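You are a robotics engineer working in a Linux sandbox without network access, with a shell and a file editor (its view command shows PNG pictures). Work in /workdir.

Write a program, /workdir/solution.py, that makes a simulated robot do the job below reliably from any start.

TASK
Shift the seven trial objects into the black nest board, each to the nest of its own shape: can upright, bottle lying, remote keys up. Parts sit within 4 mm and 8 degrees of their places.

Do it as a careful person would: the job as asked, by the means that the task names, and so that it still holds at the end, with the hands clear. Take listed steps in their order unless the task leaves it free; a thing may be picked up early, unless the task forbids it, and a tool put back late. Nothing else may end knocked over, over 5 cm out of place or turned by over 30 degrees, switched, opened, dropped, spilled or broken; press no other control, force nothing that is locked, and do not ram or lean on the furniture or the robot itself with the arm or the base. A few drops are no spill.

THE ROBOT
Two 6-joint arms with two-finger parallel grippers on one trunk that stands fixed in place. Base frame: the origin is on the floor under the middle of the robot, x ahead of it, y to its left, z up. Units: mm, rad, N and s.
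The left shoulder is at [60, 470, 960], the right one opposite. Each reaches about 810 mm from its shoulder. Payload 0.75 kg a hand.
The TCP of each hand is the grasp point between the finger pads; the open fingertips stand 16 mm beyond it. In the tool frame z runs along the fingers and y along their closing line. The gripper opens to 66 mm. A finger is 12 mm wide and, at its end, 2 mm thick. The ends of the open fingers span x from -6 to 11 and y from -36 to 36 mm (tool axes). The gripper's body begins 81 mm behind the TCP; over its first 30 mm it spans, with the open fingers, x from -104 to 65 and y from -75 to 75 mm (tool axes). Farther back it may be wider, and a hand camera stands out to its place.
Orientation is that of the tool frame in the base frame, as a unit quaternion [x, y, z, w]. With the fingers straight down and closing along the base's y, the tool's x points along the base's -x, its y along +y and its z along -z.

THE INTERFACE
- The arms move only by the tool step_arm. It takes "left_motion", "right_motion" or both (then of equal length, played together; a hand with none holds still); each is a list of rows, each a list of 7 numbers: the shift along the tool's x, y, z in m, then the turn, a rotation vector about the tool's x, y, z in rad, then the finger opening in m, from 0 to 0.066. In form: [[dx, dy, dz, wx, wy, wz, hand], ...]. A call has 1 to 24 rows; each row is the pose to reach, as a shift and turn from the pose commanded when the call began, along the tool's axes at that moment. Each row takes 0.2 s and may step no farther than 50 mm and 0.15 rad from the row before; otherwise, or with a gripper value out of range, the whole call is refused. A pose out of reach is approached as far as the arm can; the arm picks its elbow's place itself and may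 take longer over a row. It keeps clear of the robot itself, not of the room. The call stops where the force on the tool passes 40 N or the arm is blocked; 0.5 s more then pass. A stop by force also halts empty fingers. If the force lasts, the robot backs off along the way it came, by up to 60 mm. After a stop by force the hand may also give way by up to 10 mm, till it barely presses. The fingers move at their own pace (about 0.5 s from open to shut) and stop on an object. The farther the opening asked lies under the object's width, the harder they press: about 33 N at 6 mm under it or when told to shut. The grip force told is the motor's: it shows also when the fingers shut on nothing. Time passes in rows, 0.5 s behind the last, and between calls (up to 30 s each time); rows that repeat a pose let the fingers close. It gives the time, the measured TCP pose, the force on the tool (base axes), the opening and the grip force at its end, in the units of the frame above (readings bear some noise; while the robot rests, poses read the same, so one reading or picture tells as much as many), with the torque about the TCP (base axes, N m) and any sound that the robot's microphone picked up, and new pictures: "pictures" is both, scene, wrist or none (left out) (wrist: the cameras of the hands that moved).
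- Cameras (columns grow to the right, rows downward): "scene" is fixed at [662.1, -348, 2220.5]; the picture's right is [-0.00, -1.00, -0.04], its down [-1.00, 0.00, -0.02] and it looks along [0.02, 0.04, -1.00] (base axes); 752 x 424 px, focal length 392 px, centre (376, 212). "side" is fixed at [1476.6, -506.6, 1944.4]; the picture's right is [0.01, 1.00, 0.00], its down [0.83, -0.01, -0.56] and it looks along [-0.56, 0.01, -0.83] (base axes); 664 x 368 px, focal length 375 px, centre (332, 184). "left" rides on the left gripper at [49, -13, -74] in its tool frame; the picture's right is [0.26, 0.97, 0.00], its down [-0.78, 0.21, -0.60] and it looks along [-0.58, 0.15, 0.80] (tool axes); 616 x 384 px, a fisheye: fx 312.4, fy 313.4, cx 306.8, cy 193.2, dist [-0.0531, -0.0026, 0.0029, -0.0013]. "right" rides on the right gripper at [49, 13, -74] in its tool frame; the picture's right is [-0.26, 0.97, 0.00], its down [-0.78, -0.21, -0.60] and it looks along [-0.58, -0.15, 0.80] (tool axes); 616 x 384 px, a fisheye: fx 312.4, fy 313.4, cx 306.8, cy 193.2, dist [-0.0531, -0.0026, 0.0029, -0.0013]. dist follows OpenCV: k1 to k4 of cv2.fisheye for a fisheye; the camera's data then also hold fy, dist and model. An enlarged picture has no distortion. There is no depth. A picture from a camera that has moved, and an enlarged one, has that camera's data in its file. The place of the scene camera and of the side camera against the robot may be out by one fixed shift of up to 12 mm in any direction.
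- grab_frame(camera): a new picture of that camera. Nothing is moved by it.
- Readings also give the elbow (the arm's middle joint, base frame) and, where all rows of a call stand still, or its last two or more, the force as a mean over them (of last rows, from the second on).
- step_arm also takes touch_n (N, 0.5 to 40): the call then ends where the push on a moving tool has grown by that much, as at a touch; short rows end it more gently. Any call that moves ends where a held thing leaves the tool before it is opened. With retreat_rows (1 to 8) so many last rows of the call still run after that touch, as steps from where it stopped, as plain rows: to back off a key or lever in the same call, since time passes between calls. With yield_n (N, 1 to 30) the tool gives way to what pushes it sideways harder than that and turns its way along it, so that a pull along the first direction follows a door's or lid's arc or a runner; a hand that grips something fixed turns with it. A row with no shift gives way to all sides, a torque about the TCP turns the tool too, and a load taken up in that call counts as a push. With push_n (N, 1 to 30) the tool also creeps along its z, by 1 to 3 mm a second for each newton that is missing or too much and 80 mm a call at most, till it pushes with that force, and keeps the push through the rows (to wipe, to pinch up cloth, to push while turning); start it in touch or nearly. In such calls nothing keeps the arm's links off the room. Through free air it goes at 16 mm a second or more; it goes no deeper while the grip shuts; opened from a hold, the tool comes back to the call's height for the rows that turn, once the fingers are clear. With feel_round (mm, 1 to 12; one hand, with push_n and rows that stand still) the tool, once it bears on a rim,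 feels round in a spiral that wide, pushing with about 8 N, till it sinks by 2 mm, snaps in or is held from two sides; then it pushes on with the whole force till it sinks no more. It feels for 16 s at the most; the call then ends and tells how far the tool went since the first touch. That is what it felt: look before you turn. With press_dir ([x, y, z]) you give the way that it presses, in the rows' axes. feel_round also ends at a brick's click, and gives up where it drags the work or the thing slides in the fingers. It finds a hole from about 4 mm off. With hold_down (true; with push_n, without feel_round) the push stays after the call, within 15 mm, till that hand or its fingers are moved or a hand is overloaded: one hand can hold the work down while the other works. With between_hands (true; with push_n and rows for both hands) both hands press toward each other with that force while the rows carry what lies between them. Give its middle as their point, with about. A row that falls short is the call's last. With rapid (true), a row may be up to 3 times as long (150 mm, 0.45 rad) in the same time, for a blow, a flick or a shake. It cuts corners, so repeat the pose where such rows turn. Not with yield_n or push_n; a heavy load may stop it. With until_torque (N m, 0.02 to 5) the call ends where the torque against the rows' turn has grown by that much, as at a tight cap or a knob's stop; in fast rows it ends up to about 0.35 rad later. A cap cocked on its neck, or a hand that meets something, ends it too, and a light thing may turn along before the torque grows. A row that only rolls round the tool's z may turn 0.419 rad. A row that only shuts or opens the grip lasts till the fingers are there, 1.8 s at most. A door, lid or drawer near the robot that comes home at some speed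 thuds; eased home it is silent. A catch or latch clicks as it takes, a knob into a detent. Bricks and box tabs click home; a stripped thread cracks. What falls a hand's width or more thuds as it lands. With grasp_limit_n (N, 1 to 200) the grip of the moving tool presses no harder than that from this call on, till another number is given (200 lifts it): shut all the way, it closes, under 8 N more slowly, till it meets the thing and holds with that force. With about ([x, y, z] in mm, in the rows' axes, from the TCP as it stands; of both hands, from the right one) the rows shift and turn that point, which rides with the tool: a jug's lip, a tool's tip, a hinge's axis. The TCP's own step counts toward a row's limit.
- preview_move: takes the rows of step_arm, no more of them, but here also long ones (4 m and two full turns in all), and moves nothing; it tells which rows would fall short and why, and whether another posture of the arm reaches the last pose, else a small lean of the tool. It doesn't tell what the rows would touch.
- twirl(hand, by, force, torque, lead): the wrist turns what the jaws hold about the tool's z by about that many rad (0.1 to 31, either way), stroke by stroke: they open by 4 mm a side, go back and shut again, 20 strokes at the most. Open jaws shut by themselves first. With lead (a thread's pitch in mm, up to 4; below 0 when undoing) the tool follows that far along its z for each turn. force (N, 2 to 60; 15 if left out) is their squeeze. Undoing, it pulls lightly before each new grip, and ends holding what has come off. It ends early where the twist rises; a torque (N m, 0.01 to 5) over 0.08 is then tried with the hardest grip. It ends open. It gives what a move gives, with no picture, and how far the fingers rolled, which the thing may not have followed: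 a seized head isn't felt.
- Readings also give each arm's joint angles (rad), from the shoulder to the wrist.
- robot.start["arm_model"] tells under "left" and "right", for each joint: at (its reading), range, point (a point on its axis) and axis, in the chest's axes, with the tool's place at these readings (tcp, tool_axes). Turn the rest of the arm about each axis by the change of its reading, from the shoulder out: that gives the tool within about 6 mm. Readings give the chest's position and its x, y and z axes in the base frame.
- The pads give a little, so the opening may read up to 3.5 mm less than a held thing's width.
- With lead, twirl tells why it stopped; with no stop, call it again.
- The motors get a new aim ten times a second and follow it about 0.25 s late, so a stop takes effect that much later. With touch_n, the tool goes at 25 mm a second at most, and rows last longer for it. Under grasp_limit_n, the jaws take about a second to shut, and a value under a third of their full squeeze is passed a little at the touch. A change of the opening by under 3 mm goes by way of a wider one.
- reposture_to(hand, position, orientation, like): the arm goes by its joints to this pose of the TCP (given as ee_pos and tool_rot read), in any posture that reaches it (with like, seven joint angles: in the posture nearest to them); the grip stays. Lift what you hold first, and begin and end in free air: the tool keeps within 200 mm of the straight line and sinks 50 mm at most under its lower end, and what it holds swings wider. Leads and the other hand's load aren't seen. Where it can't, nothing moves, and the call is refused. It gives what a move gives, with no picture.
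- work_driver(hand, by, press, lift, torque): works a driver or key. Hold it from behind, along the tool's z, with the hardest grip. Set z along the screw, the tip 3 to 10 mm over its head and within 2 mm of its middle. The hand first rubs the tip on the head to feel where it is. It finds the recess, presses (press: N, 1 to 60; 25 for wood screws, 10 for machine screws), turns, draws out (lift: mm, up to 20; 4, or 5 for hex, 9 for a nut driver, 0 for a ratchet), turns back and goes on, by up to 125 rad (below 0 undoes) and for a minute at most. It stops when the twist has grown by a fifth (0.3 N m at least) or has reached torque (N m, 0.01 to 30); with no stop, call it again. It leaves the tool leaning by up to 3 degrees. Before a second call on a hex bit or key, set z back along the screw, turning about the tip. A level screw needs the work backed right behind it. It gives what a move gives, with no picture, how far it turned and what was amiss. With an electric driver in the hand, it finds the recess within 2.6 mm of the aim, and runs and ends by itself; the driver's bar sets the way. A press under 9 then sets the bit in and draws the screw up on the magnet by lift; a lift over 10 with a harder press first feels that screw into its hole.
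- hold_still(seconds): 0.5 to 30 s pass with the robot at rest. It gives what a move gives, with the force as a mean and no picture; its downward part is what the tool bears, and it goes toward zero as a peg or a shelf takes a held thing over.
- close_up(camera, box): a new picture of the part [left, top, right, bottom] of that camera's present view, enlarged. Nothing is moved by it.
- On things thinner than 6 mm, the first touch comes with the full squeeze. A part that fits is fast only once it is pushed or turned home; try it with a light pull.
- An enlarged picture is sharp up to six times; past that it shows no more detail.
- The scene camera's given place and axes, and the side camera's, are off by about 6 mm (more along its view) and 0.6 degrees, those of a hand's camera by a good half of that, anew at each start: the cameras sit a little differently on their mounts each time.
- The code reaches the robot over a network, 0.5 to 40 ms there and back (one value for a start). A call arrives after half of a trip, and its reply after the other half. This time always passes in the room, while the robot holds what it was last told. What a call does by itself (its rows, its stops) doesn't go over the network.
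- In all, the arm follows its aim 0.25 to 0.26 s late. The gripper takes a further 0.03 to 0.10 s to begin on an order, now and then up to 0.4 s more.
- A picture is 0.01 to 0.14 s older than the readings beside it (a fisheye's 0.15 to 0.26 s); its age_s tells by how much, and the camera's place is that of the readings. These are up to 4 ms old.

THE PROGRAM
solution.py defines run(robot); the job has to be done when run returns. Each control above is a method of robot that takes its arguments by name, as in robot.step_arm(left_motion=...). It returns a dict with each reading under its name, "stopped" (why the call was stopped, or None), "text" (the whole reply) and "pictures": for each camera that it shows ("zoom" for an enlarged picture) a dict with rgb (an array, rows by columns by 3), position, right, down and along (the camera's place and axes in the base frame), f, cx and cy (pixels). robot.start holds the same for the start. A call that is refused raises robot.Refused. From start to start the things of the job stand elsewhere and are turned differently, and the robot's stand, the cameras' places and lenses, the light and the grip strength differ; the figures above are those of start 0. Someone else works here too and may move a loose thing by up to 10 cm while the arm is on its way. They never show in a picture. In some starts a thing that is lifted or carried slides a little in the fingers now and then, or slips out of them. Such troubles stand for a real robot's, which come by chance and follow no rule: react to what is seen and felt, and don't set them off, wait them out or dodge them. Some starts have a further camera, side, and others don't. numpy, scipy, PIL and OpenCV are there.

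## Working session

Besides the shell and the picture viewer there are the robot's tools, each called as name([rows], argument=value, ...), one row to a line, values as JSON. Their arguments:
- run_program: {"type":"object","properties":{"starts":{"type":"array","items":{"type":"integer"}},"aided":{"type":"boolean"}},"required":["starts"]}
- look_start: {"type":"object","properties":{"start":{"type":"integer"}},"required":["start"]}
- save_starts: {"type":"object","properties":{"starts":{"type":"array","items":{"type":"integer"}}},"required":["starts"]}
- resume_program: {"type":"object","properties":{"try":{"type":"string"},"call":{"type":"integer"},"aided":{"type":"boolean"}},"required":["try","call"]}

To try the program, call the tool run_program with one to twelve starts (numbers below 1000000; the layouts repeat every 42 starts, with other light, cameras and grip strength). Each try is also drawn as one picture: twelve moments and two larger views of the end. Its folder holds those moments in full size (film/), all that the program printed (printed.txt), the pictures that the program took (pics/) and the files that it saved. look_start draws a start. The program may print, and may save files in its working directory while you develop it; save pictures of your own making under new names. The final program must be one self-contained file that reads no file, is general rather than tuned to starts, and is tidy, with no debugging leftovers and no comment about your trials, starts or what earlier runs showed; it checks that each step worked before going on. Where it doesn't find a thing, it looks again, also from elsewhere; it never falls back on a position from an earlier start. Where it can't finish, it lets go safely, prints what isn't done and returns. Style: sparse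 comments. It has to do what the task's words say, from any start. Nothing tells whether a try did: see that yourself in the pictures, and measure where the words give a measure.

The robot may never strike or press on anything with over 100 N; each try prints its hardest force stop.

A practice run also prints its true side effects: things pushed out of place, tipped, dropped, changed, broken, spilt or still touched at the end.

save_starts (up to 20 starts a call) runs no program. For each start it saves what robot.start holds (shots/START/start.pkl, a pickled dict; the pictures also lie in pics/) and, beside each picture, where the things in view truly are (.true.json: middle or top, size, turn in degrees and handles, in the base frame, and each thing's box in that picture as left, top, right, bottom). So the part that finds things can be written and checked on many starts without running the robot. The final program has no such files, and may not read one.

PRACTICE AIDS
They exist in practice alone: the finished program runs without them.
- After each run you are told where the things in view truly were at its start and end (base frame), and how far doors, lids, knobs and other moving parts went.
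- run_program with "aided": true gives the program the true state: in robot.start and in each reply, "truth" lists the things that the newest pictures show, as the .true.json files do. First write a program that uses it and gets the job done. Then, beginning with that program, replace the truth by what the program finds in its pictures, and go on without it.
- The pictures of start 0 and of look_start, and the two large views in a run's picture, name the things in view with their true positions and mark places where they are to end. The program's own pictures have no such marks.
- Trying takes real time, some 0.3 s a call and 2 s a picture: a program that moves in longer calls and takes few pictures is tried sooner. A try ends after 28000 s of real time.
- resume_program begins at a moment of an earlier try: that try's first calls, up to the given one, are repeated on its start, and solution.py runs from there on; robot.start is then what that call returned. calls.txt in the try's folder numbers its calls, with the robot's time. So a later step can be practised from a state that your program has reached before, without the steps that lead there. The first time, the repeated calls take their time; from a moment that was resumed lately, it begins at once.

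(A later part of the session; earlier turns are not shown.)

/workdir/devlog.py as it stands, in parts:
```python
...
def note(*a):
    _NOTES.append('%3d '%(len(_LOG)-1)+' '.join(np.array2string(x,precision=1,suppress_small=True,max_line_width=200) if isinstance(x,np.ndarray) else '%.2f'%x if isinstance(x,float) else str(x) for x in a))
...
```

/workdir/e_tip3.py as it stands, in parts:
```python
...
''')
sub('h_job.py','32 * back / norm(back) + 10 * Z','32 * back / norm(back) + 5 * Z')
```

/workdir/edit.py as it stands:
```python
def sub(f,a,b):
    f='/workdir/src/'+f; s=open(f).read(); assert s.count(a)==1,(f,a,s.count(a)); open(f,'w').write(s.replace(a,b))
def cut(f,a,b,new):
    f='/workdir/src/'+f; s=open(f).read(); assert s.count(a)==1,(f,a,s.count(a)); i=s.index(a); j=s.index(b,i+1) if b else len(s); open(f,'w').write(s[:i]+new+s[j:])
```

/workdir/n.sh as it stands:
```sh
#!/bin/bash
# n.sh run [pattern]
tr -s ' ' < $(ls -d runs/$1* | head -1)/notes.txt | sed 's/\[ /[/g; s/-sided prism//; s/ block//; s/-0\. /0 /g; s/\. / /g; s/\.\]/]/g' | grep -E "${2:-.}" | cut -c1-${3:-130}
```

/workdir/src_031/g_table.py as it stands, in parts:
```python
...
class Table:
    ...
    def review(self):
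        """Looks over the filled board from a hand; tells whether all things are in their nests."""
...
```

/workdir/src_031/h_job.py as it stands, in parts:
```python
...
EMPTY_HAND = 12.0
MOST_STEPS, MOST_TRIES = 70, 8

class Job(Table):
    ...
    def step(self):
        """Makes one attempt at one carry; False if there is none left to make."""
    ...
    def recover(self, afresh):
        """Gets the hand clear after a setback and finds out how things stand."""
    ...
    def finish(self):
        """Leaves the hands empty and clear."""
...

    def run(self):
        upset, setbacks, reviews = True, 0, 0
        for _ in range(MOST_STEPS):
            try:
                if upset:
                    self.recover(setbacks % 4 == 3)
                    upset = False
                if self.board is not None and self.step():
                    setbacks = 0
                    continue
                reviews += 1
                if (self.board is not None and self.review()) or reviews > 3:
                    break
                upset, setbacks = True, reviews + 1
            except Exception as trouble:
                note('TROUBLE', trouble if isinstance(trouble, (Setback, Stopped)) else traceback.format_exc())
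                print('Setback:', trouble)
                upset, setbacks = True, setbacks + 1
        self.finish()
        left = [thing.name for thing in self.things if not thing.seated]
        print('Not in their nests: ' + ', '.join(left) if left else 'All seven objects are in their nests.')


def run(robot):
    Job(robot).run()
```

View /workdir/runs/032_start53/film.png

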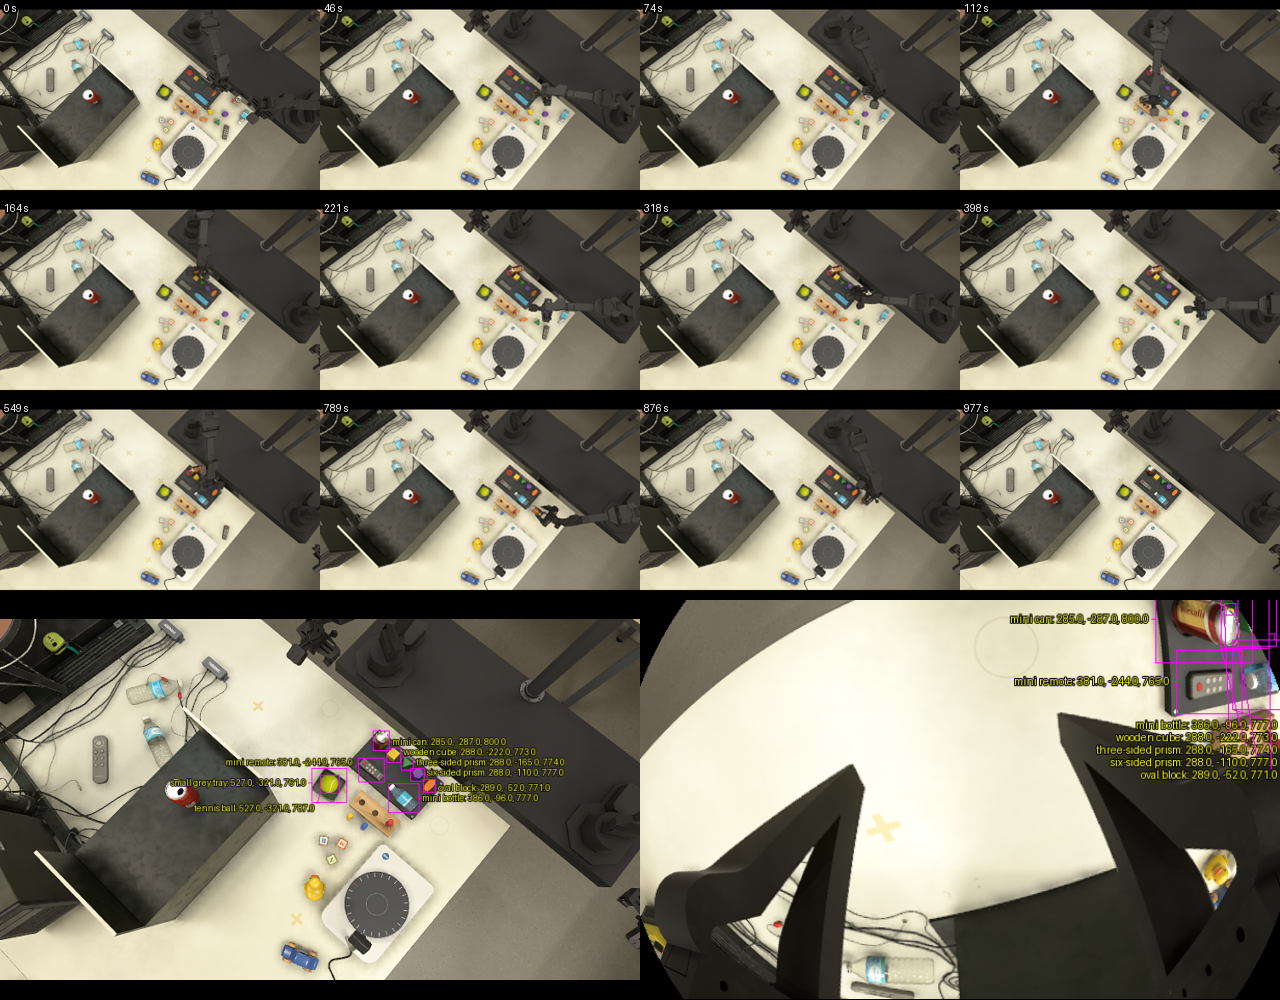

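```bash
cd /workdir; ./n.sh 032_start53 '^(38[5-9]|39|4[0-9][0-9]) ' 170 | grep -v -E ' (aim|down|held) ' | tail -60
```

```text
388 located left False [-0.3 0.2 -0.1 0.3 0.2 -0.1] boa 158/0.91 cub 19/1.00 thr 16/1.00 rem 56/0.80 bot 57/0.40 can 299/0.41
388 found can 0.64 0.42 [-36.4 200.6 45.2] [0 0 1] 8.00
388 sits can [6.5 314.9 -4.7] 1.89
389 PLAN can right 0.24 True [0 -0.9]
401 located right False [-0.3 0.3 -0.3 0 0 0 ] boa 153/0.90 cub 22/1.00 thr 34/1.00 six 67/1.00 ova 42/1.00 rem 58/0.97 bot 18/0.50 can 183/0.73
401 sits can [5.4 308.5 -4 ] 5.80
403 located right False [0.5 -0.5 -0.3 -0.1 0 0 ] boa 148/0.91 cub 29/1.00 thr 34/1.00 six 69/1.00 ova 45/1.00 rem 59/0.97 bot 30/0.57 can 189/0.71
403 sits can [5.1 310 -4.1] 5.12
405 grasp [0.3 0.8 1.9 0.3 -0.2 -0.2]
406 width 49.40 49.26
408 HELD can 208 0.71 [-0.7 -1.7 0.8 0 -0.9 0.1] 49.40
413 located right False [-0.9 -0.2 -0.5 -0.1 0 0 ] boa 106/0.97 rem 44/0.95 bot 27/0.67
415 located right False [-0.4 -0.1 -0.3 -0.1 -0.1 0 ] boa 123/0.90 rem 77/0.99 bot 19/0.68
419 located right False [0.6 0.2 1.1 0 0 0 ] boa 124/1.00 rem 93/1.00
419 bottom [0.8 0.9 2.3 -3 4.6 0.1] 0.00
419 sits can [-2.7 -1.4 0.5] 4.39
422 located right False [0.3 0.4 -0.5 -0.1 0 0 ] boa 125/1.00 cub 25/1.00 rem 112/0.98 bot 67/0.64 can 185/0.74
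422 sits can [-1.4 -0.8 0 ] 0.83
425 located right False [0 -0.1 0 0 0 0.1] boa 190/1.00 cub 33/1.00 thr 29/0.97 six 16/0.62 rem 107/0.99 bot 42/0.81 can 181/0.72
425 found bottle 1.00 0.68 [53.8 73.7 27.5] [0 0.5 0.9] 6.00
427 located right False [-0.3 -0.2 0.1 0.1 0 0 ] boa 249/0.98 cub 33/1.00 thr 28/0.86 six 53/0.94 ova 37/0.97 rem 123/0.99 bot 103/0.92 can 41/0.80
427 sits cube [-0.1 -1 0.2] 0.87
427 sits three [-0.2 0.7 -0.4] 0.76
427 sits six [-0.4 -0.8 -0.1] 1.54
427 sits oval [1.2 -0.2 -0.2] 0.68
427 sits remote [-0.6 0 0.4] 0.74
427 sits bottle [12.9 -1.9 7.2] 31.64
427 sits can [-1.6 -0.9 -0.2] 0.63
429 board scene [322.4 -160.6 750 ] 0.23
430 found six 0.97 0.00 [-43.6 60 26.9] [0 0 1] 0.70
430 found remote 1.00 0.00 [49.6 -74.6 15.5] [0 0 1] 0.70
430 found bottle 0.99 0.00 [51.3 73.9 23.5] [0 0 1] 0.70
431 board side [315.9 -176.4 750 ] 0.24
432 found oval 1.00 0.00 [-42.8 118.3 20.7] [0 0 1] 0.70
434 mount right 127 1.00 [0.8 0.5 2.9 0 -0.1 0.2]
434 located right True [-12.1 7.7 1.8 2.1 2.7 -3.6] boa 246/0.82 six 36/0.72 rem 56/1.00 bot 53/0.68
434 found cube 0.94 0.00 [-43.9 -52.4 23 ] [0 0 1] 0.70
434 found three 0.98 0.00 [-49.7 5.3 24.1] [0 0 1] 0.70
434 found can 0.70 0.00 [-48.4 -116.7 50.8] [0 0 1] 6.00
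434 missing []
434 PLAN can right 0.06 True [0 1.2]
437 located right False [-1.2 -0.9 -1 0 0 0.1] boa 169/1.00 cub 46/1.00 thr 33/1.00 rem 108/0.98 can 176/0.70
437 sits can [-0.5 -0.9 -0.6] 1.36
440 located right False [-0.1 0 -0.6 -0.1 0 -0.2] boa 200/1.00 cub 33/1.00 thr 31/0.97 six 24/0.67 rem 107/0.99 bot 40/0.70 can 181/0.71
442 located right False [0.4 0.2 1.2 -0.1 -0.1 0.2] boa 242/0.99 cub 33/1.00 thr 28/0.82 six 53/0.81 ova 37/0.97 rem 121/0.99 bot 93/0.81 can 37/0.86
442 sits cube [-0.2 -0.1 0 ] 0.70
442 sits three [0.7 0 0.2] 1.06
442 sits six [-0.1 -0.4 -0.4] 0.80
442 sits oval [1.4 0.3 -0.4] 0.50
442 sits remote [-0.4 0 -0.1] 0.52
442 sits bottle [3.2 -0.5 0.4] 1.44
442 sits can [-1.9 -0.9 -0.8] 0.62
```

```bash
cd /workdir; ./n.sh 032_start59 'PLAN|SABO|TROUBLE|found|MISS|missing|sits (bottle|cube)' 150 | tail -52
```

```text
206 PLAN three left 2.53 True [30 0.1]
221 SABOTAGE three [-55.4 -2.2 90.5]
224 TROUBLE dropped on purpose
228 found six 0.84 0.00 [-43 58.9 26.9] [0 0 1] 0.70
228 found oval 0.84 0.00 [-43.4 118 20.9] [0 0 1] 0.70
228 found remote 1.00 0.00 [114.5 272.4 9.5] [0 0 1] 0.20
228 found bottle 0.98 0.00 [50.7 75 23.6] [0 0 1] 0.70
230 found can 0.96 0.00 [-43.9 -116.3 50 ] [0 0 1] 0.70
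232 found three 0.98 0.00 [-49.1 4.8 28.2] [-0.8 0.5 -0.1] 6.00
234 found cube 0.96 0.00 [-135.1 -51.2 20.8] [0.1 0 1 ] 6.00
234 missing []
234 PLAN remote left 3.64 False [0 0]
260 PLAN remote right 0.58 True [0 0]
279 SABOTAGE remote [61.5 -70.7 71.7]
282 TROUBLE dropped on purpose
285 found remote 0.79 0.00 [48.6 -75.1 15.6] [0 0 1] 0.70
290 found cube 0.85 0.00 [-43.5 -59.4 33 ] [0 0 1] 0.20
290 missing []
290 PLAN cube right 0.21 True [6 -0]
293 found cube 0.83 0.53 [-123.2 -55.8 43.2] [0.1 0.4 0.9] 6.00
293 sits cube [-86 -3.3 21.7] 24.24
293 PLAN cube right 1.72 True [12 3.7]
297 found cube 0.97 0.43 [-136.9 -50.8 17.4] [0.3 0 1 ] 6.00
297 sits cube [-88.4 0.5 -5 ] 15.38
297 PLAN three right 12.76 False [-18 -3.3]
321 found three 0.98 0.18 [-27.6 293.5 18 ] [0 0 1] 0.20
322 PLAN three right 1.65 True [18 -0]
352 sits cube [-87.6 0.5 -7 ] 19.15
352 sits bottle [3.2 0.5 0.8] 2.17
374 found cube 0.84 0.00 [-135.9 -50.9 17 ] [0 0 1] 0.20
374 missing []
374 PLAN remote right 0.55 True [0 -6]
379 found remote 0.87 0.57 [52.2 -74.5 19.9] [0 0.3 0.9] 6.00
379 PLAN remote right 3.34 True [11.7 -13.3]
406 found cube 0.86 0.60 [-50.7 -61.6 33 ] [0 0 1] 0.20
408 sits cube [-6.6 -9.7 10 ] 1.09
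408 sits bottle [3.2 -0.2 1.2] 2.78
411 found six 0.84 0.00 [-43 59 26.9] [0 0 1] 0.70
411 found oval 0.92 0.00 [-43.3 118.2 20.9] [0 0 1] 0.70
411 found remote 1.00 0.00 [49.8 -76 15.5] [0 0 1] 0.70
411 found bottle 0.98 0.00 [50.8 75.1 23.6] [0 0 1] 0.70
413 found can 0.96 0.00 [-43.8 -116.3 50 ] [0 0 1] 0.70
415 found cube 0.83 0.00 [-136.5 -54.2 31.8] [0 0.5 0.9] 6.00
415 found three 0.97 0.00 [-50.4 4.4 24 ] [0 0 1] 0.70
415 missing []
417 found cube 0.86 0.59 [-50.9 -61.9 33 ] [0 0 1] 0.20
419 sits cube [-6.8 -10 10 ] 1.41
419 sits bottle [2.6 1.1 0.6] 3.21
424 found cube 0.82 0.00 [-135.6 -51.9 18.8] [0.1 0 1 ] 6.00
424 missing []
428 sits cube [-88.6 0.2 -6.2] 15.13
428 sits bottle [2.9 1.4 0.8] 2.84
```

```bash
cd /workdir; for r in runs/017* runs/019* runs/028*; do grep -h 'sits bottle' $r/notes.txt | tail -2 | tr -s ' ' | sed 's/sits bottle//' | tr '\n' ' '; grep -h 'located' $r/notes.txt | tail -2 | grep -o 'bot [0-9/.]*' | tr '\n' ' '; echo; done; ./n.sh 032_start56 'PLAN|SABO|TROUBLE|found bot|MISS|sits (bottle)' 150 | grep -i bott
```

```text
121  [0.2 1. 0. ] 0.50 280  [0.1 1.1 0.9] 0.24 bot 55/0.98 bot 93/0.96 
162  [ 1. -0.1 0.8] 0.40 270  [1.2 0.1 0.8] 0.72 bot 93/0.96 
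196  [0.5 0.5 0.2] 0.51 357  [0.7 1. 0.8] 0.53 bot 20/0.90 bot 95/0.95 
137  [0. 0.4 0.3] 0.94 299  [1. 0.4 0.6] 0.68 bot 91/0.96 
179  [0.5 0.3 0.3] 0.95 263  [0.8 0.6 0.8] 1.06 bot 107/0.93 
182  [1.2 0.7 0.7] 0.62 364  [1.5 0.9 0.8] 0.88 bot 16/1.00 bot 96/0.93 
167  [0.8 0.8 0.1] 0.45 277  [0.7 0.8 0.9] 0.35 bot 26/1.00 bot 94/0.95 
240  [-0.3 1. 0. ] 0.79 297  [-0.3 1.1 0.5] 0.78 bot 92/0.95 
183  [ 0.6 -0.4 0.4] 0.49 242  [ 0.9 -0.4 0.7] 0.46 bot 107/0.95 
149  [-1.1 0.5 0.4] 0.65 300  [-0.9 1.4 0.9] 0.69 bot 31/0.84 bot 95/0.92 
158  [-0.6 -0.3 0.3] 0.76 243  [-0.2 -0.2 0.4] 0.58 bot 108/0.96 
157  [0.5 0.6 0.4] 0.20 242  [0.9 0.9 0.6] 0.60 bot 86/0.92 
159  [-1.1 -0.2 0.3] 0.72 266  [-1.2 -0.2 0.9] 0.47 bot 26/0.96 bot 93/0.96 
185  [-0.4 0.4 0.5] 0.90 266  [-0.1 0.7 0.8] 0.99 bot 107/0.95 
104  [-0.8 0.1 0.2] 0.53 263  [-0.7 0.3 0.2] 0.54 bot 101/0.96 
142  [-0.4 0.7 0.4] 0.40 227  [-0.4 0.9 0.8] 0.47 bot 35/0.89 bot 93/0.94 
190  [ 1.2 -0.1 0.6] 0.66 246  [1.4 0.5 0.9] 0.53 bot 36/0.86 bot 93/0.89 
159  [-0.1 -0.3 0.3] 0.61 277  [-0.1 -0.1 0.6] 0.31 bot 94/0.96 
153  [0.7 1.4 0.4] 0.74 183  [0.9 1.3 0.7] 0.72 bot 107/0.93 
171  [0.8 0.8 0.9] 0.59 281  [1. 1.2 1.1] 0.51 bot 95/0.97 
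215  [-0.2 -1.2 0.4] 0.86 327  [-0.3 -1.1 0.8] 0.55 bot 94/0.96 
164  [-0.7 0.3 0.5] 0.84 271  [-0.7 0.5 0.8] 0.71 bot 41/0.98 bot 92/0.96 
225  [-0.3 0.5 0.3] 0.69 369  [-0.4 0.5 1. ] 0.71 bot 22/0.95 bot 95/0.98 
269  [-1.2 -1. 0.7] 0.46 298  [-1.2 -0.9 0.8] 0.48 bot 95/0.96 
184  [ 0.9 -0.2 0.1] 0.61 241  [ 1.1 -0.1 0.6] 0.80 bot 94/0.96 
189  [1.7 0.9 0.4] 0.62 267  [2. 0.8 1. ] 0.56 bot 61/0.98 bot 93/0.91 
133  [-1. 1. 0.1] 0.54 240  [-1.1 1. 0.5] 0.22 bot 95/0.97 
435  [-0.1 -0.1 0.3] 0.48 462  [-0.2 -0.4 0.5] 0.62 bot 93/0.97 
 6 found bottle 0.75 0.00 [-36.2 380 17.7] [0 0 1] 0.20
153 PLAN bottle right 1.31 True [18 -0]
157 sits bottle [-88.8 304.6 -5.9] 99.99
159 sits bottle [-88.8 304.7 -5.9] 100.10
170 SABOTAGE bottle [50.6 71.8 77.7]
176 found bottle 0.95 0.00 [49.9 71.2 23.5] [0 0 1] 0.70
342 sits bottle [0.6 -6.4 3 ] 2.56
344 PLAN bottle right 0.09 True [0 0.2]
347 sits bottle [0.6 -6.4 2.8] 2.66
349 sits bottle [0.6 -6.4 2.7] 2.70
363 sits bottle [-1.7 0.2 0 ] 0.48
366 sits bottle [-1.3 0.1 0.3] 0.66
371 sits bottle [-1.2 0.2 0.5] 0.66
```

```bash
cd /workdir; python3 - <<'E'
from edit import *
cut('h_job.py','    def run(self):','        self.finish()\n        left','''    def run(self):
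        upset, setbacks, reviews = True, 0, 0
        for _ in range(MOST_STEPS):
            try:
                if upset:
                    self.recover(setbacks % 4 == 3)
                    upset = False
                if self.board is not None and self.step():
                    setbacks = 0
                    continue
                reviews += 1
                if (self.board is not None and self.review()) or reviews > MOST_REVIEWS:
                    break
                if self.board is None or not self.step():
                    upset, setbacks = True, reviews + 1
            except Exception as trouble:
                note('TROUBLE', trouble if isinstance(trouble, (Setback, Stopped)) else traceback.format_exc())
                print('Setback:', trouble)
                upset, setbacks = True, setbacks + 1
''')
sub('h_job.py','MOST_STEPS, MOST_TRIES = 70, 8','MOST_STEPS, MOST_TRIES, MOST_REVIEWS = 70, 8, 4')
E
python3 build.py
```

```text
1787 lines
```

run_program(starts=[215,239,214,200,201,202,203,204,205,206,207,208])

```text
start 215: the program ran to its end; ended at 505 s after 275 calls; force stops 0; side effects: none; picture: runs/033_start215/film.png
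truly, at the start (base frame, mm): mini can middle [359.0, 68.0, 794.0], turned -59.0 degrees; mini bottle middle [403.0, 142.0, 768.0], turned -179.0 degrees; mini remote middle [557.0, 76.0, 759.0], turned 115.0 degrees; wooden cube middle [529.0, -24.0, 767.0], turned -39.0 degrees; three-sided prism middle [460.0, 50.0, 768.0], turned -51.0 degrees; six-sided prism middle [393.0, -41.0, 771.0], turned 119.0 degrees; oval block middle [600.0, -33.0, 765.0], turned 29.0 degrees; wooden peg middle [593.0, -120.0, 793.0], turned -90.0 degrees; peg board middle [595.0, -180.0, 764.0], turned -88.0 degrees; wooden peg middle [660.0, -178.0, 785.0], turned -90.0 degrees; turntable run button middle [688.0, -55.0, 790.0], slid to -0.0 (shut 0.0, open 2.0)
truly, at the end (base frame, mm): mini can middle [385.0, -335.0, 800.0], turned 93.0 degrees; mini bottle middle [483.0, -145.0, 774.0], turned 96.0 degrees; mini remote middle [481.0, -294.0, 765.0], turned -90.0 degrees; wooden cube middle [388.0, -273.0, 773.0], turned -179.0 degrees; three-sided prism middle [380.0, -222.0, 774.0], turned 150.0 degrees; six-sided prism middle [387.0, -161.0, 777.0], turned 150.0 degrees; oval block middle [387.0, -102.0, 771.0], turned -90.0 degrees
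truly, parts that move: turntable run button slides from 0 (shut) to 2 (open) mm: -0 at the start, -0 to -0 on the way, -0 at the end; turntable platter turns from 0 (shut) to 360 (open) degrees: 0 at the start, 0 to 0 on the way, 0 at the end
All seven objects are in their nests.

start 239: the program ran to its end; ended at 416 s after 227 calls; force stops 0; side effects: none; picture: runs/033_start239/film.png
truly, at the start (base frame, mm): mini can middle [357.0, -81.0, 794.0], turned -41.0 degrees; mini bottle middle [396.0, 115.0, 768.0], turned 180.0 degrees; mini remote middle [558.0, 85.0, 759.0], turned 38.0 degrees; wooden cube middle [482.0, -92.0, 767.0], turned -63.0 degrees; three-sided prism middle [464.0, 24.0, 768.0], turned -105.0 degrees; six-sided prism middle [564.0, -91.0, 771.0], turned 19.0 degrees; oval block middle [582.0, -13.0, 765.0], turned -88.0 degrees; wooden peg middle [593.0, -170.0, 793.0], turned -90.0 degrees; peg board middle [595.0, -230.0, 764.0], turned -88.0 degrees; wooden peg middle [660.0, -228.0, 785.0], turned -90.0 degrees; wooden peg middle [667.0, -288.0, 785.0], turned -90.0 degrees
truly, at the end (base frame, mm): mini can middle [388.0, -388.0, 800.0], turned -79.0 degrees; mini bottle middle [483.0, -196.0, 774.0], turned 96.0 degrees; mini remote middle [483.0, -346.0, 765.0], turned -90.0 degrees; wooden cube middle [388.0, -322.0, 773.0], turned 90.0 degrees; three-sided prism middle [379.0, -262.0, 774.0], turned 30.0 degrees; six-sided prism middle [389.0, -211.0, 777.0], turned -90.0 degrees; oval block middle [387.0, -152.0, 771.0], turned -90.0 degrees
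truly, parts that move: turntable run button slides from 0 (shut) to 2 (open) mm: -0 at the start, -0 to -0 on the way, -0 at the end; turntable platter turns from 0 (shut) to 360 (open) degrees: 0 at the start, 0 to 0 on the way, 0 at the end
All seven objects are in their nests.

start 214: the program ran to its end; ended at 457 s after 266 calls; force stops 0; side effects: none; picture: runs/033_start214/film.png
truly, at the start (base frame, mm): mini can middle [331.0, 3.0, 794.0], turned -3.0 degrees; mini bottle middle [414.0, 100.0, 768.0], turned -170.0 degrees; mini remote middle [552.0, 54.0, 759.0], turned -94.0 degrees; wooden cube middle [509.0, -58.0, 767.0], turned -163.0 degrees; three-sided prism middle [410.0, -19.0, 768.0], turned -87.0 degrees; six-sided prism middle [417.0, -84.0, 771.0], turned -102.0 degrees; oval block middle [615.0, 91.0, 765.0], turned -34.0 degrees; wooden peg middle [593.0, -170.0, 793.0], turned -90.0 degrees
truly, at the end (base frame, mm): mini can middle [387.0, -387.0, 800.0], turned -42.0 degrees; mini bottle middle [484.0, -194.0, 774.0], turned 96.0 degrees; mini remote middle [482.0, -345.0, 765.0], turned -89.0 degrees; wooden cube middle [387.0, -323.0, 773.0], turned 90.0 degrees; three-sided prism middle [387.0, -266.0, 774.0], turned -91.0 degrees; six-sided prism middle [387.0, -210.0, 777.0], turned -90.0 degrees; oval block middle [387.0, -153.0, 771.0], turned -90.0 degrees
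truly, parts that move: turntable run button slides from 0 (shut) to 2 (open) mm: -0 at the start, -0 to -0 on the way, -0 at the end; turntable platter turns from 0 (shut) to 360 (open) degrees: 0 at the start, 0 to 0 on the way, 0 at the end
All seven objects are in their nests.

start 200: the program ran to its end; ended at 521 s after 290 calls; force stops 0; side effects: none; picture: runs/033_start200/film.png
truly, at the start (base frame, mm): mini can middle [333.0, -3.0, 794.0], turned 161.0 degrees; mini bottle middle [411.0, 164.0, 768.0], turned -169.0 degrees; mini remote middle [538.0, 157.0, 759.0], turned -3.0 degrees; wooden cube middle [476.0, 6.0, 767.0], turned 159.0 degrees; three-sided prism middle [437.0, 83.0, 768.0], turned -111.0 degrees; six-sided prism middle [547.0, -39.0, 771.0], turned 67.0 degrees; oval block middle [601.0, 76.0, 765.0], turned 16.0 degrees; wooden peg middle [593.0, -120.0, 793.0], turned -90.0 degrees; peg board middle [595.0, -180.0, 764.0], turned -88.0 degrees; wooden peg middle [660.0, -178.0, 785.0], turned -90.0 degrees; wooden peg middle [667.0, -238.0, 785.0], turned -90.0 degrees
truly, at the end (base frame, mm): mini can middle [388.0, -336.0, 800.0], turned 114.0 degrees; mini bottle middle [480.0, -145.0, 774.0], turned 96.0 degrees; mini remote middle [483.0, -295.0, 765.0], turned -90.0 degrees; wooden cube middle [387.0, -272.0, 773.0], turned 0.0 degrees; three-sided prism middle [388.0, -215.0, 774.0], turned -88.0 degrees; six-sided prism middle [388.0, -160.0, 777.0], turned 30.0 degrees; oval block middle [387.0, -102.0, 771.0], turned -90.0 degrees
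truly, parts that move: turntable run button slides from 0 (shut) to 2 (open) mm: -0 at the start, -0 to -0 on the way, -0 at the end; turntable platter turns from 0 (shut) to 360 (open) degrees: 0 at the start, 0 to 0 on the way, 0 at the end
All seven objects are in their nests.

start 201: the program ran to its end; ended at 445 s after 246 calls; force stops 0; side effects: none; picture: runs/033_start201/film.png
truly, at the start (base frame, mm): mini can middle [312.0, 61.0, 794.0], turned -57.0 degrees; mini bottle middle [376.0, 141.0, 768.0], turned 176.0 degrees; mini remote middle [509.0, 111.0, 759.0], turned -54.0 degrees; wooden cube middle [408.0, -8.0, 767.0], turned -41.0 degrees; three-sided prism middle [405.0, 73.0, 768.0], turned 149.0 degrees; six-sided prism middle [304.0, -44.0, 771.0], turned 28.0 degrees; oval block middle [485.0, 20.0, 765.0], turned 99.0 degrees; wooden peg middle [543.0, -120.0, 793.0], turned -90.0 degrees; peg board middle [545.0, -180.0, 764.0], turned -88.0 degrees
truly, at the end (base frame, mm): mini can middle [339.0, -336.0, 800.0], turned -91.0 degrees; mini bottle middle [431.0, -145.0, 774.0], turned 96.0 degrees; mini remote middle [433.0, -294.0, 765.0], turned -90.0 degrees; wooden cube middle [337.0, -273.0, 773.0], turned -180.0 degrees; three-sided prism middle [329.0, -210.0, 774.0], turned 30.0 degrees; six-sided prism middle [338.0, -161.0, 777.0], turned 29.0 degrees; oval block middle [338.0, -102.0, 771.0], turned -94.0 degrees; tennis ball middle [547.0, -343.0, 787.0], turned -90.0 degrees; small grey tray middle [547.0, -343.0, 761.0], turned -90.0 degrees
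truly, parts that move: turntable run button slides from 0 (shut) to 2 (open) mm: -0 at the start, -0 to -0 on the way, -0 at the end; turntable platter turns from 0 (shut) to 360 (open) degrees: 0 at the start, 0 to 0 on the way, 0 at the end
All seven objects are in their nests.

start 202: the program ran to its end; ended at 477 s after 253 calls; force stops 0; side effects: none; picture: runs/033_start202/film.png
truly, at the start (base frame, mm): mini can middle [408.0, 140.0, 794.0], turned -51.0 degrees; mini bottle middle [432.0, 244.0, 768.0], turned -178.0 degrees; mini remote middle [575.0, 226.0, 759.0], turned -161.0 degrees; wooden cube middle [467.0, 68.0, 767.0], turned 77.0 degrees; three-sided prism middle [534.0, 75.0, 768.0], turned 49.0 degrees; six-sided prism middle [396.0, 57.0, 771.0], turned -40.0 degrees; oval block middle [624.0, 95.0, 765.0], turned -122.0 degrees; wooden peg middle [643.0, -20.0, 793.0], turned -90.0 degrees; peg board middle [645.0, -80.0, 764.0], turned -88.0 degrees; wooden peg middle [710.0, -78.0, 785.0], turned -90.0 degrees; wooden peg middle [717.0, -138.0, 785.0], turned -90.0 degrees
truly, at the end (base frame, mm): mini can middle [441.0, -235.0, 800.0], turned 89.0 degrees; mini bottle middle [532.0, -45.0, 774.0], turned 96.0 degrees; mini remote middle [531.0, -194.0, 765.0], turned -90.0 degrees; wooden cube middle [439.0, -172.0, 773.0], turned -90.0 degrees; three-sided prism middle [428.0, -111.0, 774.0], turned 30.0 degrees; six-sided prism middle [438.0, -61.0, 777.0], turned -31.0 degrees; oval block middle [438.0, -3.0, 771.0], turned -89.0 degrees
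truly, parts that move: turntable run button slides from 0 (shut) to 2 (open) mm: -0 at the start, -0 to -0 on the way, -0 at the end; turntable platter turns from 0 (shut) to 360 (open) degrees: 0 at the start, 0 to 0 on the way, 0 at the end
All seven objects are in their nests.

start 203: the program ran to its end; ended at 584 s after 307 calls; force stops 0; side effects: none; picture: runs/033_start203/film.png
truly, at the start (base frame, mm): mini can middle [365.0, 8.0, 794.0], turned -172.0 degrees; mini bottle middle [356.0, 122.0, 768.0], turned -175.0 degrees; mini remote middle [496.0, 139.0, 759.0], turned 179.0 degrees; wooden cube middle [296.0, 63.0, 767.0], turned -3.0 degrees; three-sided prism middle [459.0, 8.0, 768.0], turned -55.0 degrees; six-sided prism middle [289.0, -25.0, 771.0], turned -50.0 degrees; oval block middle [542.0, 22.0, 765.0], turned 62.0 degrees; wooden peg middle [543.0, -120.0, 793.0], turned -90.0 degrees; peg board middle [545.0, -180.0, 764.0], turned -88.0 degrees; wooden peg middle [610.0, -178.0, 785.0], turned -90.0 degrees; wooden peg middle [617.0, -238.0, 785.0], turned -90.0 degrees; tennis ball middle [541.0, -393.0, 787.0], turned -102.0 degrees; small grey tray middle [541.0, -393.0, 761.0], turned -102.0 degrees; turntable run button middle [638.0, -55.0, 790.0], slid to -0.0 (shut 0.0, open 2.0); letter block middle [705.0, -195.0, 767.0], turned -78.0 degrees; letter block middle [740.0, -250.0, 767.0], turned -55.0 degrees
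truly, at the end (base frame, mm): mini can middle [337.0, -337.0, 800.0], turned 164.0 degrees; mini bottle middle [433.0, -144.0, 774.0], turned 96.0 degrees; mini remote middle [432.0, -294.0, 765.0], turned -89.0 degrees; wooden cube middle [338.0, -273.0, 773.0], turned 0.0 degrees; three-sided prism middle [330.0, -221.0, 774.0], turned 150.0 degrees; six-sided prism middle [339.0, -160.0, 777.0], turned -30.0 degrees; oval block middle [337.0, -103.0, 771.0], turned -91.0 degrees; tennis ball middle [541.0, -393.0, 787.0], turned -102.0 degrees; small grey tray middle [541.0, -393.0, 761.0], turned -102.0 degrees
truly, parts that move: turntable run button slides from 0 (shut) to 2 (open) mm: -0 at the start, -0 to -0 on the way, -0 at the end; turntable platter turns from 0 (shut) to 360 (open) degrees: 0 at the start, 0 to 0 on the way, 0 at the end
Setback: stopped in row 7 (left hand): the held thing left the tool; the commanded pose is now the measured one
Setback: stopped in row 14 (right hand): the held thing left the tool; the commanded pose is now the measured one
All seven objects are in their nests.

start 204: the program ran to its end; ended at 417 s after 238 calls; force stops 0; side effects: none; picture: runs/033_start204/film.png
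truly, at the start (base frame, mm): mini can middle [415.0, -76.0, 794.0], turned -126.0 degrees; mini bottle middle [420.0, 85.0, 768.0], turned -173.0 degrees; mini remote middle [545.0, 100.0, 759.0], turned -136.0 degrees; wooden cube middle [455.0, 10.0, 767.0], turned -44.0 degrees; three-sided prism middle [492.0, -81.0, 768.0], turned 5.0 degrees; six-sided prism middle [344.0, 15.0, 771.0], turned -93.0 degrees; oval block middle [309.0, -99.0, 765.0], turned 37.0 degrees; tennis ball middle [651.0, -401.0, 787.0], turned -70.0 degrees; peg board middle [595.0, -230.0, 764.0], turned -88.0 degrees; wooden peg middle [593.0, -170.0, 793.0], turned -90.0 degrees; wooden peg middle [667.0, -288.0, 785.0], turned -90.0 degrees; small grey tray middle [651.0, -401.0, 761.0], turned -70.0 degrees; wooden peg middle [660.0, -228.0, 785.0], turned -90.0 degrees; letter block middle [755.0, -245.0, 767.0], turned -78.0 degrees; turntable run button middle [688.0, -105.0, 790.0], slid to -0.0 (shut 0.0, open 2.0); letter block middle [790.0, -300.0, 767.0], turned -55.0 degrees
truly, at the end (base frame, mm): mini can middle [388.0, -384.0, 800.0], turned -155.0 degrees; mini bottle middle [483.0, -195.0, 774.0], turned 95.0 degrees; mini remote middle [483.0, -344.0, 765.0], turned -90.0 degrees; wooden cube middle [388.0, -321.0, 773.0], turned -180.0 degrees; three-sided prism middle [380.0, -262.0, 774.0], turned 30.0 degrees; six-sided prism middle [387.0, -211.0, 777.0], turned -91.0 degrees; oval block middle [387.0, -153.0, 771.0], turned -92.0 degrees
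truly, parts that move: turntable run button slides from 0 (shut) to 2 (open) mm: -0 at the start, -0 to -0 on the way, -0 at the end; turntable platter turns from 0 (shut) to 360 (open) degrees: 0 at the start, 0 to 0 on the way, 0 at the end
All seven objects are in their nests.

start 205: the program ran to its end; ended at 451 s after 241 calls; force stops 0; side effects: none; picture: runs/033_start205/film.png
truly, at the start (base frame, mm): mini can middle [272.0, 109.0, 794.0], turned 5.0 degrees; mini bottle middle [308.0, 202.0, 768.0], turned -168.0 degrees; mini remote middle [442.0, 144.0, 759.0], turned 54.0 degrees; wooden cube middle [367.0, 14.0, 767.0], turned -61.0 degrees; three-sided prism middle [337.0, 116.0, 768.0], turned 87.0 degrees; six-sided prism middle [292.0, 10.0, 771.0], turned 35.0 degrees; oval block middle [490.0, 14.0, 765.0], turned -30.0 degrees; wooden peg middle [493.0, -70.0, 793.0], turned -90.0 degrees; peg board middle [495.0, -130.0, 764.0], turned -88.0 degrees; wooden peg middle [560.0, -128.0, 785.0], turned -90.0 degrees; wooden peg middle [567.0, -188.0, 785.0], turned -90.0 degrees; turntable run button middle [588.0, -5.0, 790.0], slid to -0.0 (shut 0.0, open 2.0)
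truly, at the end (base frame, mm): mini can middle [288.0, -287.0, 800.0], turned 48.0 degrees; mini bottle middle [383.0, -96.0, 774.0], turned 96.0 degrees; mini remote middle [382.0, -244.0, 765.0], turned -91.0 degrees; wooden cube middle [289.0, -221.0, 773.0], turned 90.0 degrees; three-sided prism middle [289.0, -166.0, 774.0], turned -89.0 degrees; six-sided prism middle [289.0, -110.0, 777.0], turned 30.0 degrees; oval block middle [288.0, -52.0, 771.0], turned -92.0 degrees; tennis ball middle [521.0, -355.0, 787.0], turned -122.0 degrees; small grey tray middle [521.0, -355.0, 761.0], turned -122.0 degrees
truly, parts that move: turntable run button slides from 0 (shut) to 2 (open) mm: -0 at the start, -0 to -0 on the way, -0 at the end; turntable platter turns from 0 (shut) to 360 (open) degrees: 0 at the start, 0 to 0 on the way, 0 at the end
Setback: stopped in row 4 (right hand): the held thing left the tool; the commanded pose is now the measured one
All seven objects are in their nests.

start 206: the program ran to its end; ended at 609 s after 324 calls; force stops 0; side effects: none; picture: runs/033_start206/film.png
truly, at the start (base frame, mm): mini can middle [410.0, 99.0, 794.0], turned -41.0 degrees; mini bottle middle [436.0, 235.0, 768.0], turned -178.0 degrees; mini remote middle [598.0, 253.0, 759.0], turned -161.0 degrees; wooden cube middle [520.0, 88.0, 767.0], turned -65.0 degrees; three-sided prism middle [540.0, 174.0, 768.0], turned -147.0 degrees; six-sided prism middle [613.0, 163.0, 771.0], turned -178.0 degrees; oval block middle [588.0, 79.0, 765.0], turned -134.0 degrees; wooden peg middle [643.0, -20.0, 793.0], turned -90.0 degrees; turntable run button middle [738.0, 45.0, 790.0], slid to -0.0 (shut 0.0, open 2.0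)
truly, at the end (base frame, mm): mini can middle [437.0, -238.0, 800.0], turned 97.0 degrees; mini bottle middle [534.0, -44.0, 774.0], turned 96.0 degrees; mini remote middle [531.0, -194.0, 765.0], turned -90.0 degrees; wooden cube middle [437.0, -171.0, 773.0], turned -180.0 degrees; three-sided prism middle [430.0, -112.0, 774.0], turned 30.0 degrees; six-sided prism middle [437.0, -61.0, 777.0], turned -150.0 degrees; oval block middle [439.0, -2.0, 771.0], turned -87.0 degrees
truly, parts that move: turntable run button slides from 0 (shut) to 2 (open) mm: -0 at the start, -0 to -0 on the way, -0 at the end; turntable platter turns from 0 (shut) to 360 (open) degrees: 0 at the start, 0 to 0 on the way, 0 at the end
All seven objects are in their nests.

start 207: the program ran to its end; ended at 480 s after 271 calls; force stops 0; side effects: none; picture: runs/033_start207/film.png
truly, at the start (base frame, mm): mini can middle [359.0, -25.0, 794.0], turned 166.0 degrees; mini bottle middle [347.0, 137.0, 768.0], turned 166.0 degrees; mini remote middle [513.0, 59.0, 759.0], turned -52.0 degrees; wooden cube middle [415.0, 66.0, 767.0], turned -39.0 degrees; three-sided prism middle [504.0, -40.0, 768.0], turned 30.0 degrees; six-sided prism middle [322.0, 50.0, 771.0], turned -170.0 degrees; oval block middle [547.0, 159.0, 765.0], turned 116.0 degrees; wooden peg middle [543.0, -120.0, 793.0], turned -90.0 degrees; peg board middle [545.0, -180.0, 764.0], turned -88.0 degrees; wooden peg middle [610.0, -178.0, 785.0], turned -90.0 degrees; wooden peg middle [617.0, -238.0, 785.0], turned -90.0 degrees; turntable run button middle [638.0, -55.0, 790.0], slid to -0.0 (shut 0.0, open 2.0); tennis ball middle [572.0, -357.0, 787.0], turned -96.0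 degrees; small grey tray middle [572.0, -357.0, 761.0], turned -96.0 degrees
truly, at the end (base frame, mm): mini can middle [338.0, -336.0, 800.0], turned 131.0 degrees; mini bottle middle [431.0, -145.0, 774.0], turned 96.0 degrees; mini remote middle [431.0, -295.0, 765.0], turned -90.0 degrees; wooden cube middle [339.0, -271.0, 773.0], turned 180.0 degrees; three-sided prism middle [329.0, -221.0, 774.0], turned 151.0 degrees; six-sided prism middle [338.0, -161.0, 777.0], turned -150.0 degrees; oval block middle [338.0, -101.0, 771.0], turned 90.0 degrees; tennis ball middle [572.0, -357.0, 787.0], turned -96.0 degrees
truly, parts that move: turntable run button slides from 0 (shut) to 2 (open) mm: -0 at the start, -0 to -0 on the way, -0 at the end; turntable platter turns from 0 (shut) to 360 (open) degrees: 0 at the start, 0 to 0 on the way, 0 at the end
All seven objects are in their nests.

start 208: the program ran to its end; ended at 435 s after 235 calls; force stops 0; side effects: none; picture: runs/033_start208/film.png
truly, at the start (base frame, mm): mini can middle [380.0, -44.0, 794.0], turned 70.0 degrees; mini bottle middle [333.0, 39.0, 768.0], turned -173.0 degrees; mini remote middle [509.0, 7.0, 759.0], turned 5.0 degrees; wooden cube middle [486.0, 62.0, 767.0], turned -2.0 degrees; three-sided prism middle [294.0, -112.0, 768.0], turned 87.0 degrees; six-sided prism middle [397.0, -122.0, 771.0], turned 40.0 degrees; oval block middle [530.0, -96.0, 765.0], turned -68.0 degrees; wooden peg middle [543.0, -220.0, 793.0], turned -90.0 degrees; peg board middle [545.0, -280.0, 764.0], turned -88.0 degrees; wooden peg middle [610.0, -278.0, 785.0], turned -90.0 degrees; tennis ball middle [534.0, -446.0, 787.0], turned -82.0 degrees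; wooden peg middle [617.0, -338.0, 785.0], turned -90.0 degrees; small grey tray middle [534.0, -446.0, 761.0], turned -82.0 degrees; turntable run button middle [638.0, -155.0, 790.0], slid to -0.0 (shut 0.0, open 2.0); letter block middle [705.0, -295.0, 767.0], turned -78.0 degrees; letter block middle [740.0, -350.0, 767.0], turned -55.0 degrees
truly, at the end (base frame, mm): mini can middle [338.0, -435.0, 800.0], turned 31.0 degrees; mini bottle middle [432.0, -244.0, 774.0], turned 96.0 degrees; mini remote middle [431.0, -395.0, 765.0], turned -90.0 degrees; wooden cube middle [339.0, -371.0, 773.0], turned 180.0 degrees; three-sided prism middle [330.0, -322.0, 774.0], turned 150.0 degrees; six-sided prism middle [337.0, -261.0, 777.0], turned 29.0 degrees; oval block middle [338.0, -201.0, 771.0], turned -90.0 degrees; tennis ball middle [534.0, -446.0, 787.0], turned -82.0 degrees; small grey tray middle [534.0, -446.0, 761.0], turned -82.0 degrees
truly, parts that move: turntable run button slides from 0 (shut) to 2 (open) mm: -0 at the start, -0 to -0 on the way, -0 at the end; turntable platter turns from 0 (shut) to 360 (open) degrees: 0 at the start, 0 to 0 on the way, 0 at the end
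Setback: stopped in row 12 (right hand): the held thing left the tool; the commanded pose is now the measured one
All seven objects are in their nests.
```

```bash
cd /workdir; ls runs/033_start202; for s in 202 215 206 204 200; do echo == $s; ./n.sh 033_start$s '(HELD|held|sits) can|PLAN can' 120 | tail -9;  done; ./n.sh 033_start202 '.' 140 | sed -n '/PLAN can/,/PLAN [^c]/p' | head -40
```

```text
calls.txt
film
film.png
log.pkl
notes.txt
pics
printed.txt
solution.py
states.pkl
== 202
 14 sits can [-28.7 377.2 -6 ] 0.05
 16 sits can [-29.1 377.5 -6.1] 0.06
 21 HELD can 187 0.73 [1.8 -0.9 -0.4 0.5 0.4 0.6] 49.10
 26 held can 187 0.74 [-0.1 0 -0.1 0.1 -0.1 0 ] 49.10
 28 held can 179 0.76 [0 0 0 0 -0.1 0 ] 49.10
 32 held can 186 0.84 [0 0.2 -0.1 0 -0.1 0 ] 49.10
 32 sits can [2.5 0.2 0 ] 0.38
 35 sits can [2 0.7 0 ] 0.20
252 sits can [2.9 1.3 -0.1] 0.39
== 215
 13 sits can [-26 405 -6.1] 0.04
 15 sits can [-26.2 405.2 -6.1] 0.16
 20 HELD can 215 0.76 [-0.6 -0.7 0.1 0.4 -1.4 0 ] 48.70
 25 held can 196 0.87 [-0.1 0 0 -0.1 -0.1 -0.1] 48.70
 27 held can 196 0.82 [-0.1 0 0 0 -0.1 0.1] 48.70
 31 held can 192 0.84 [0 0 0 0 -0.1 0.1] 48.70
 31 sits can [-0.4 0.6 0 ] 0.11
 34 sits can [-0.8 0.5 0 ] 1.15
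274 sits can [-2.2 1.4 0.1] 0.23
== 206
 14 sits can [-26.6 335.3 -6 ] 0.03
 16 sits can [-26.7 335.6 -6.1] 0.06
 21 HELD can 183 0.83 [0.8 -0.2 -0.1 0.2 -0.4 0 ] 49.00
 26 held can 182 0.87 [0.1 0 0 0.1 0.2 -0.1] 49.00
 28 held can 182 0.88 [0 0 0 0.1 0.1 0 ] 49.00
 32 held can 180 0.87 [0 0 0 0.1 0 -0.1] 49.00
 32 sits can [-1.1 -2.1 0 ] 0.43
 35 sits can [-1.3 -0.9 -0.3] 0.46
323 sits can [-1.2 -0.5 0 ] 0.61
== 204
 12 sits can [28.5 310.3 -6.1] 0.06
 14 sits can [28.7 310.4 -6.2] 0.10
 19 HELD can 249 0.65 [0.2 -0.3 -0.9 0.2 -0.3 0.2] 48.80
 23 held can 221 0.78 [0 -0.1 0.2 0.1 0 0.1] 48.80
 25 held can 215 0.78 [0 -0.1 0.1 0 0 0 ] 48.80
 29 held can 211 0.73 [0 0 0.2 0 0.1 0 ] 48.80
 29 sits can [1 1 0] 0.24
 32 sits can [1 0.6 -0.1] 0.65
237 sits can [1 1.7 0 ] 0.36
== 200
 12 sits can [-56.3 332.5 -6.1] 0.03
 14 sits can [-56.5 332.4 -6.2] 0.05
 19 HELD can 251 0.78 [0 -0.1 -0.8 0 0.1 0 ] 48.80
 23 held can 218 0.74 [-0.1 0.3 2.4 0 -0.1 0 ] 48.80
 25 held can 215 0.70 [0.2 0 0 0 0.2 -0.1] 48.80
 29 held can 213 0.73 [0.1 -0.4 0.5 0.2 0.4 0 ] 48.80
 29 sits can [-1 -0.2 0 ] 0.34
 32 sits can [0.5 -0.7 -0.6] 0.66
289 sits can [0.5 0.7 -0.2] 0.32
 7 PLAN can right 3.64 True [36 -0]
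 10 mount right 113 1.00 [4.9 2.6 -3.3 0 0.1 0 ]
 10 located right True [-3.3 3.8 -1 0.3 0.1 -2.9] boa 515/0.98 cub 41/1.00 thr 48/1.00 six 59/0.88 ova 44/0.95 rem 61/0.97 can 84/0.88
 14 located right False [-0.5 -0.5 -1.1 -0.2 0.4 0 ] boa 48/1.00 thr 64/0.91 six 25/0.96 ova 75/0.99 rem 154/1.00 bot 137/0.85 can 176/0.74
 14 sits can [-28.7 377.2 -6 ] 0.05
 16 located right False [0.6 -0.2 0.1 0 0 -0.1] thr 74/0.88 six 22/0.95 ova 56/1.00 rem 151/1.00 bot 146/0.87 can 175/0.70
 16 sits can [-29.1 377.5 -6.1] 0.06
 18 grasp [-0.8 0.5 1.4 0.2 0 0.2]
 19 width 49.10 49.40
 21 HELD can 187 0.73 [1.8 -0.9 -0.4 0.5 0.4 0.6] 49.10
 26 held can 187 0.74 [-0.1 0 -0.1 0.1 -0.1 0 ] 49.10
 26 located right False [-0.7 0.4 0.9 0.2 -0.1 -0.2] boa 217/0.96
 27 aim 17.00 [-0.9 -0.2 -1.5 -0.1 0.3 0.1]
 28 held can 179 0.76 [0 0 0 0 -0.1 0 ] 49.10
 28 located right False [0 -0.2 -0.5 0.1 0 0 ] boa 202/0.94
 29 aim 13.00 [-0.7 0.8 -1 0 0.1 0.2]
 30 down 5 [-1 0.7 -1.7 -0.1 0.6 0.2]
 31 down 0.50 [1.5 0.3 -1.2 0.1 -0.4 0.1]
 32 held can 186 0.84 [0 0.2 -0.1 0 -0.1 0 ] 49.10
 32 located right False [0.5 -0.4 0.3 0 0.1 0 ] boa 232/0.95
 32 bottom [2.1 0.1 -0.3 0.2 -0.4 0 ] 0.00
 32 sits can [2.5 0.2 0 ] 0.38
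 35 located right False [-0.6 0.1 0 0 -0.1 0 ] boa 257/0.98 can 164/0.84
 35 sits can [2 0.7 0 ] 0.20
 36 PLAN six right 0.95 True [-18 0]
```

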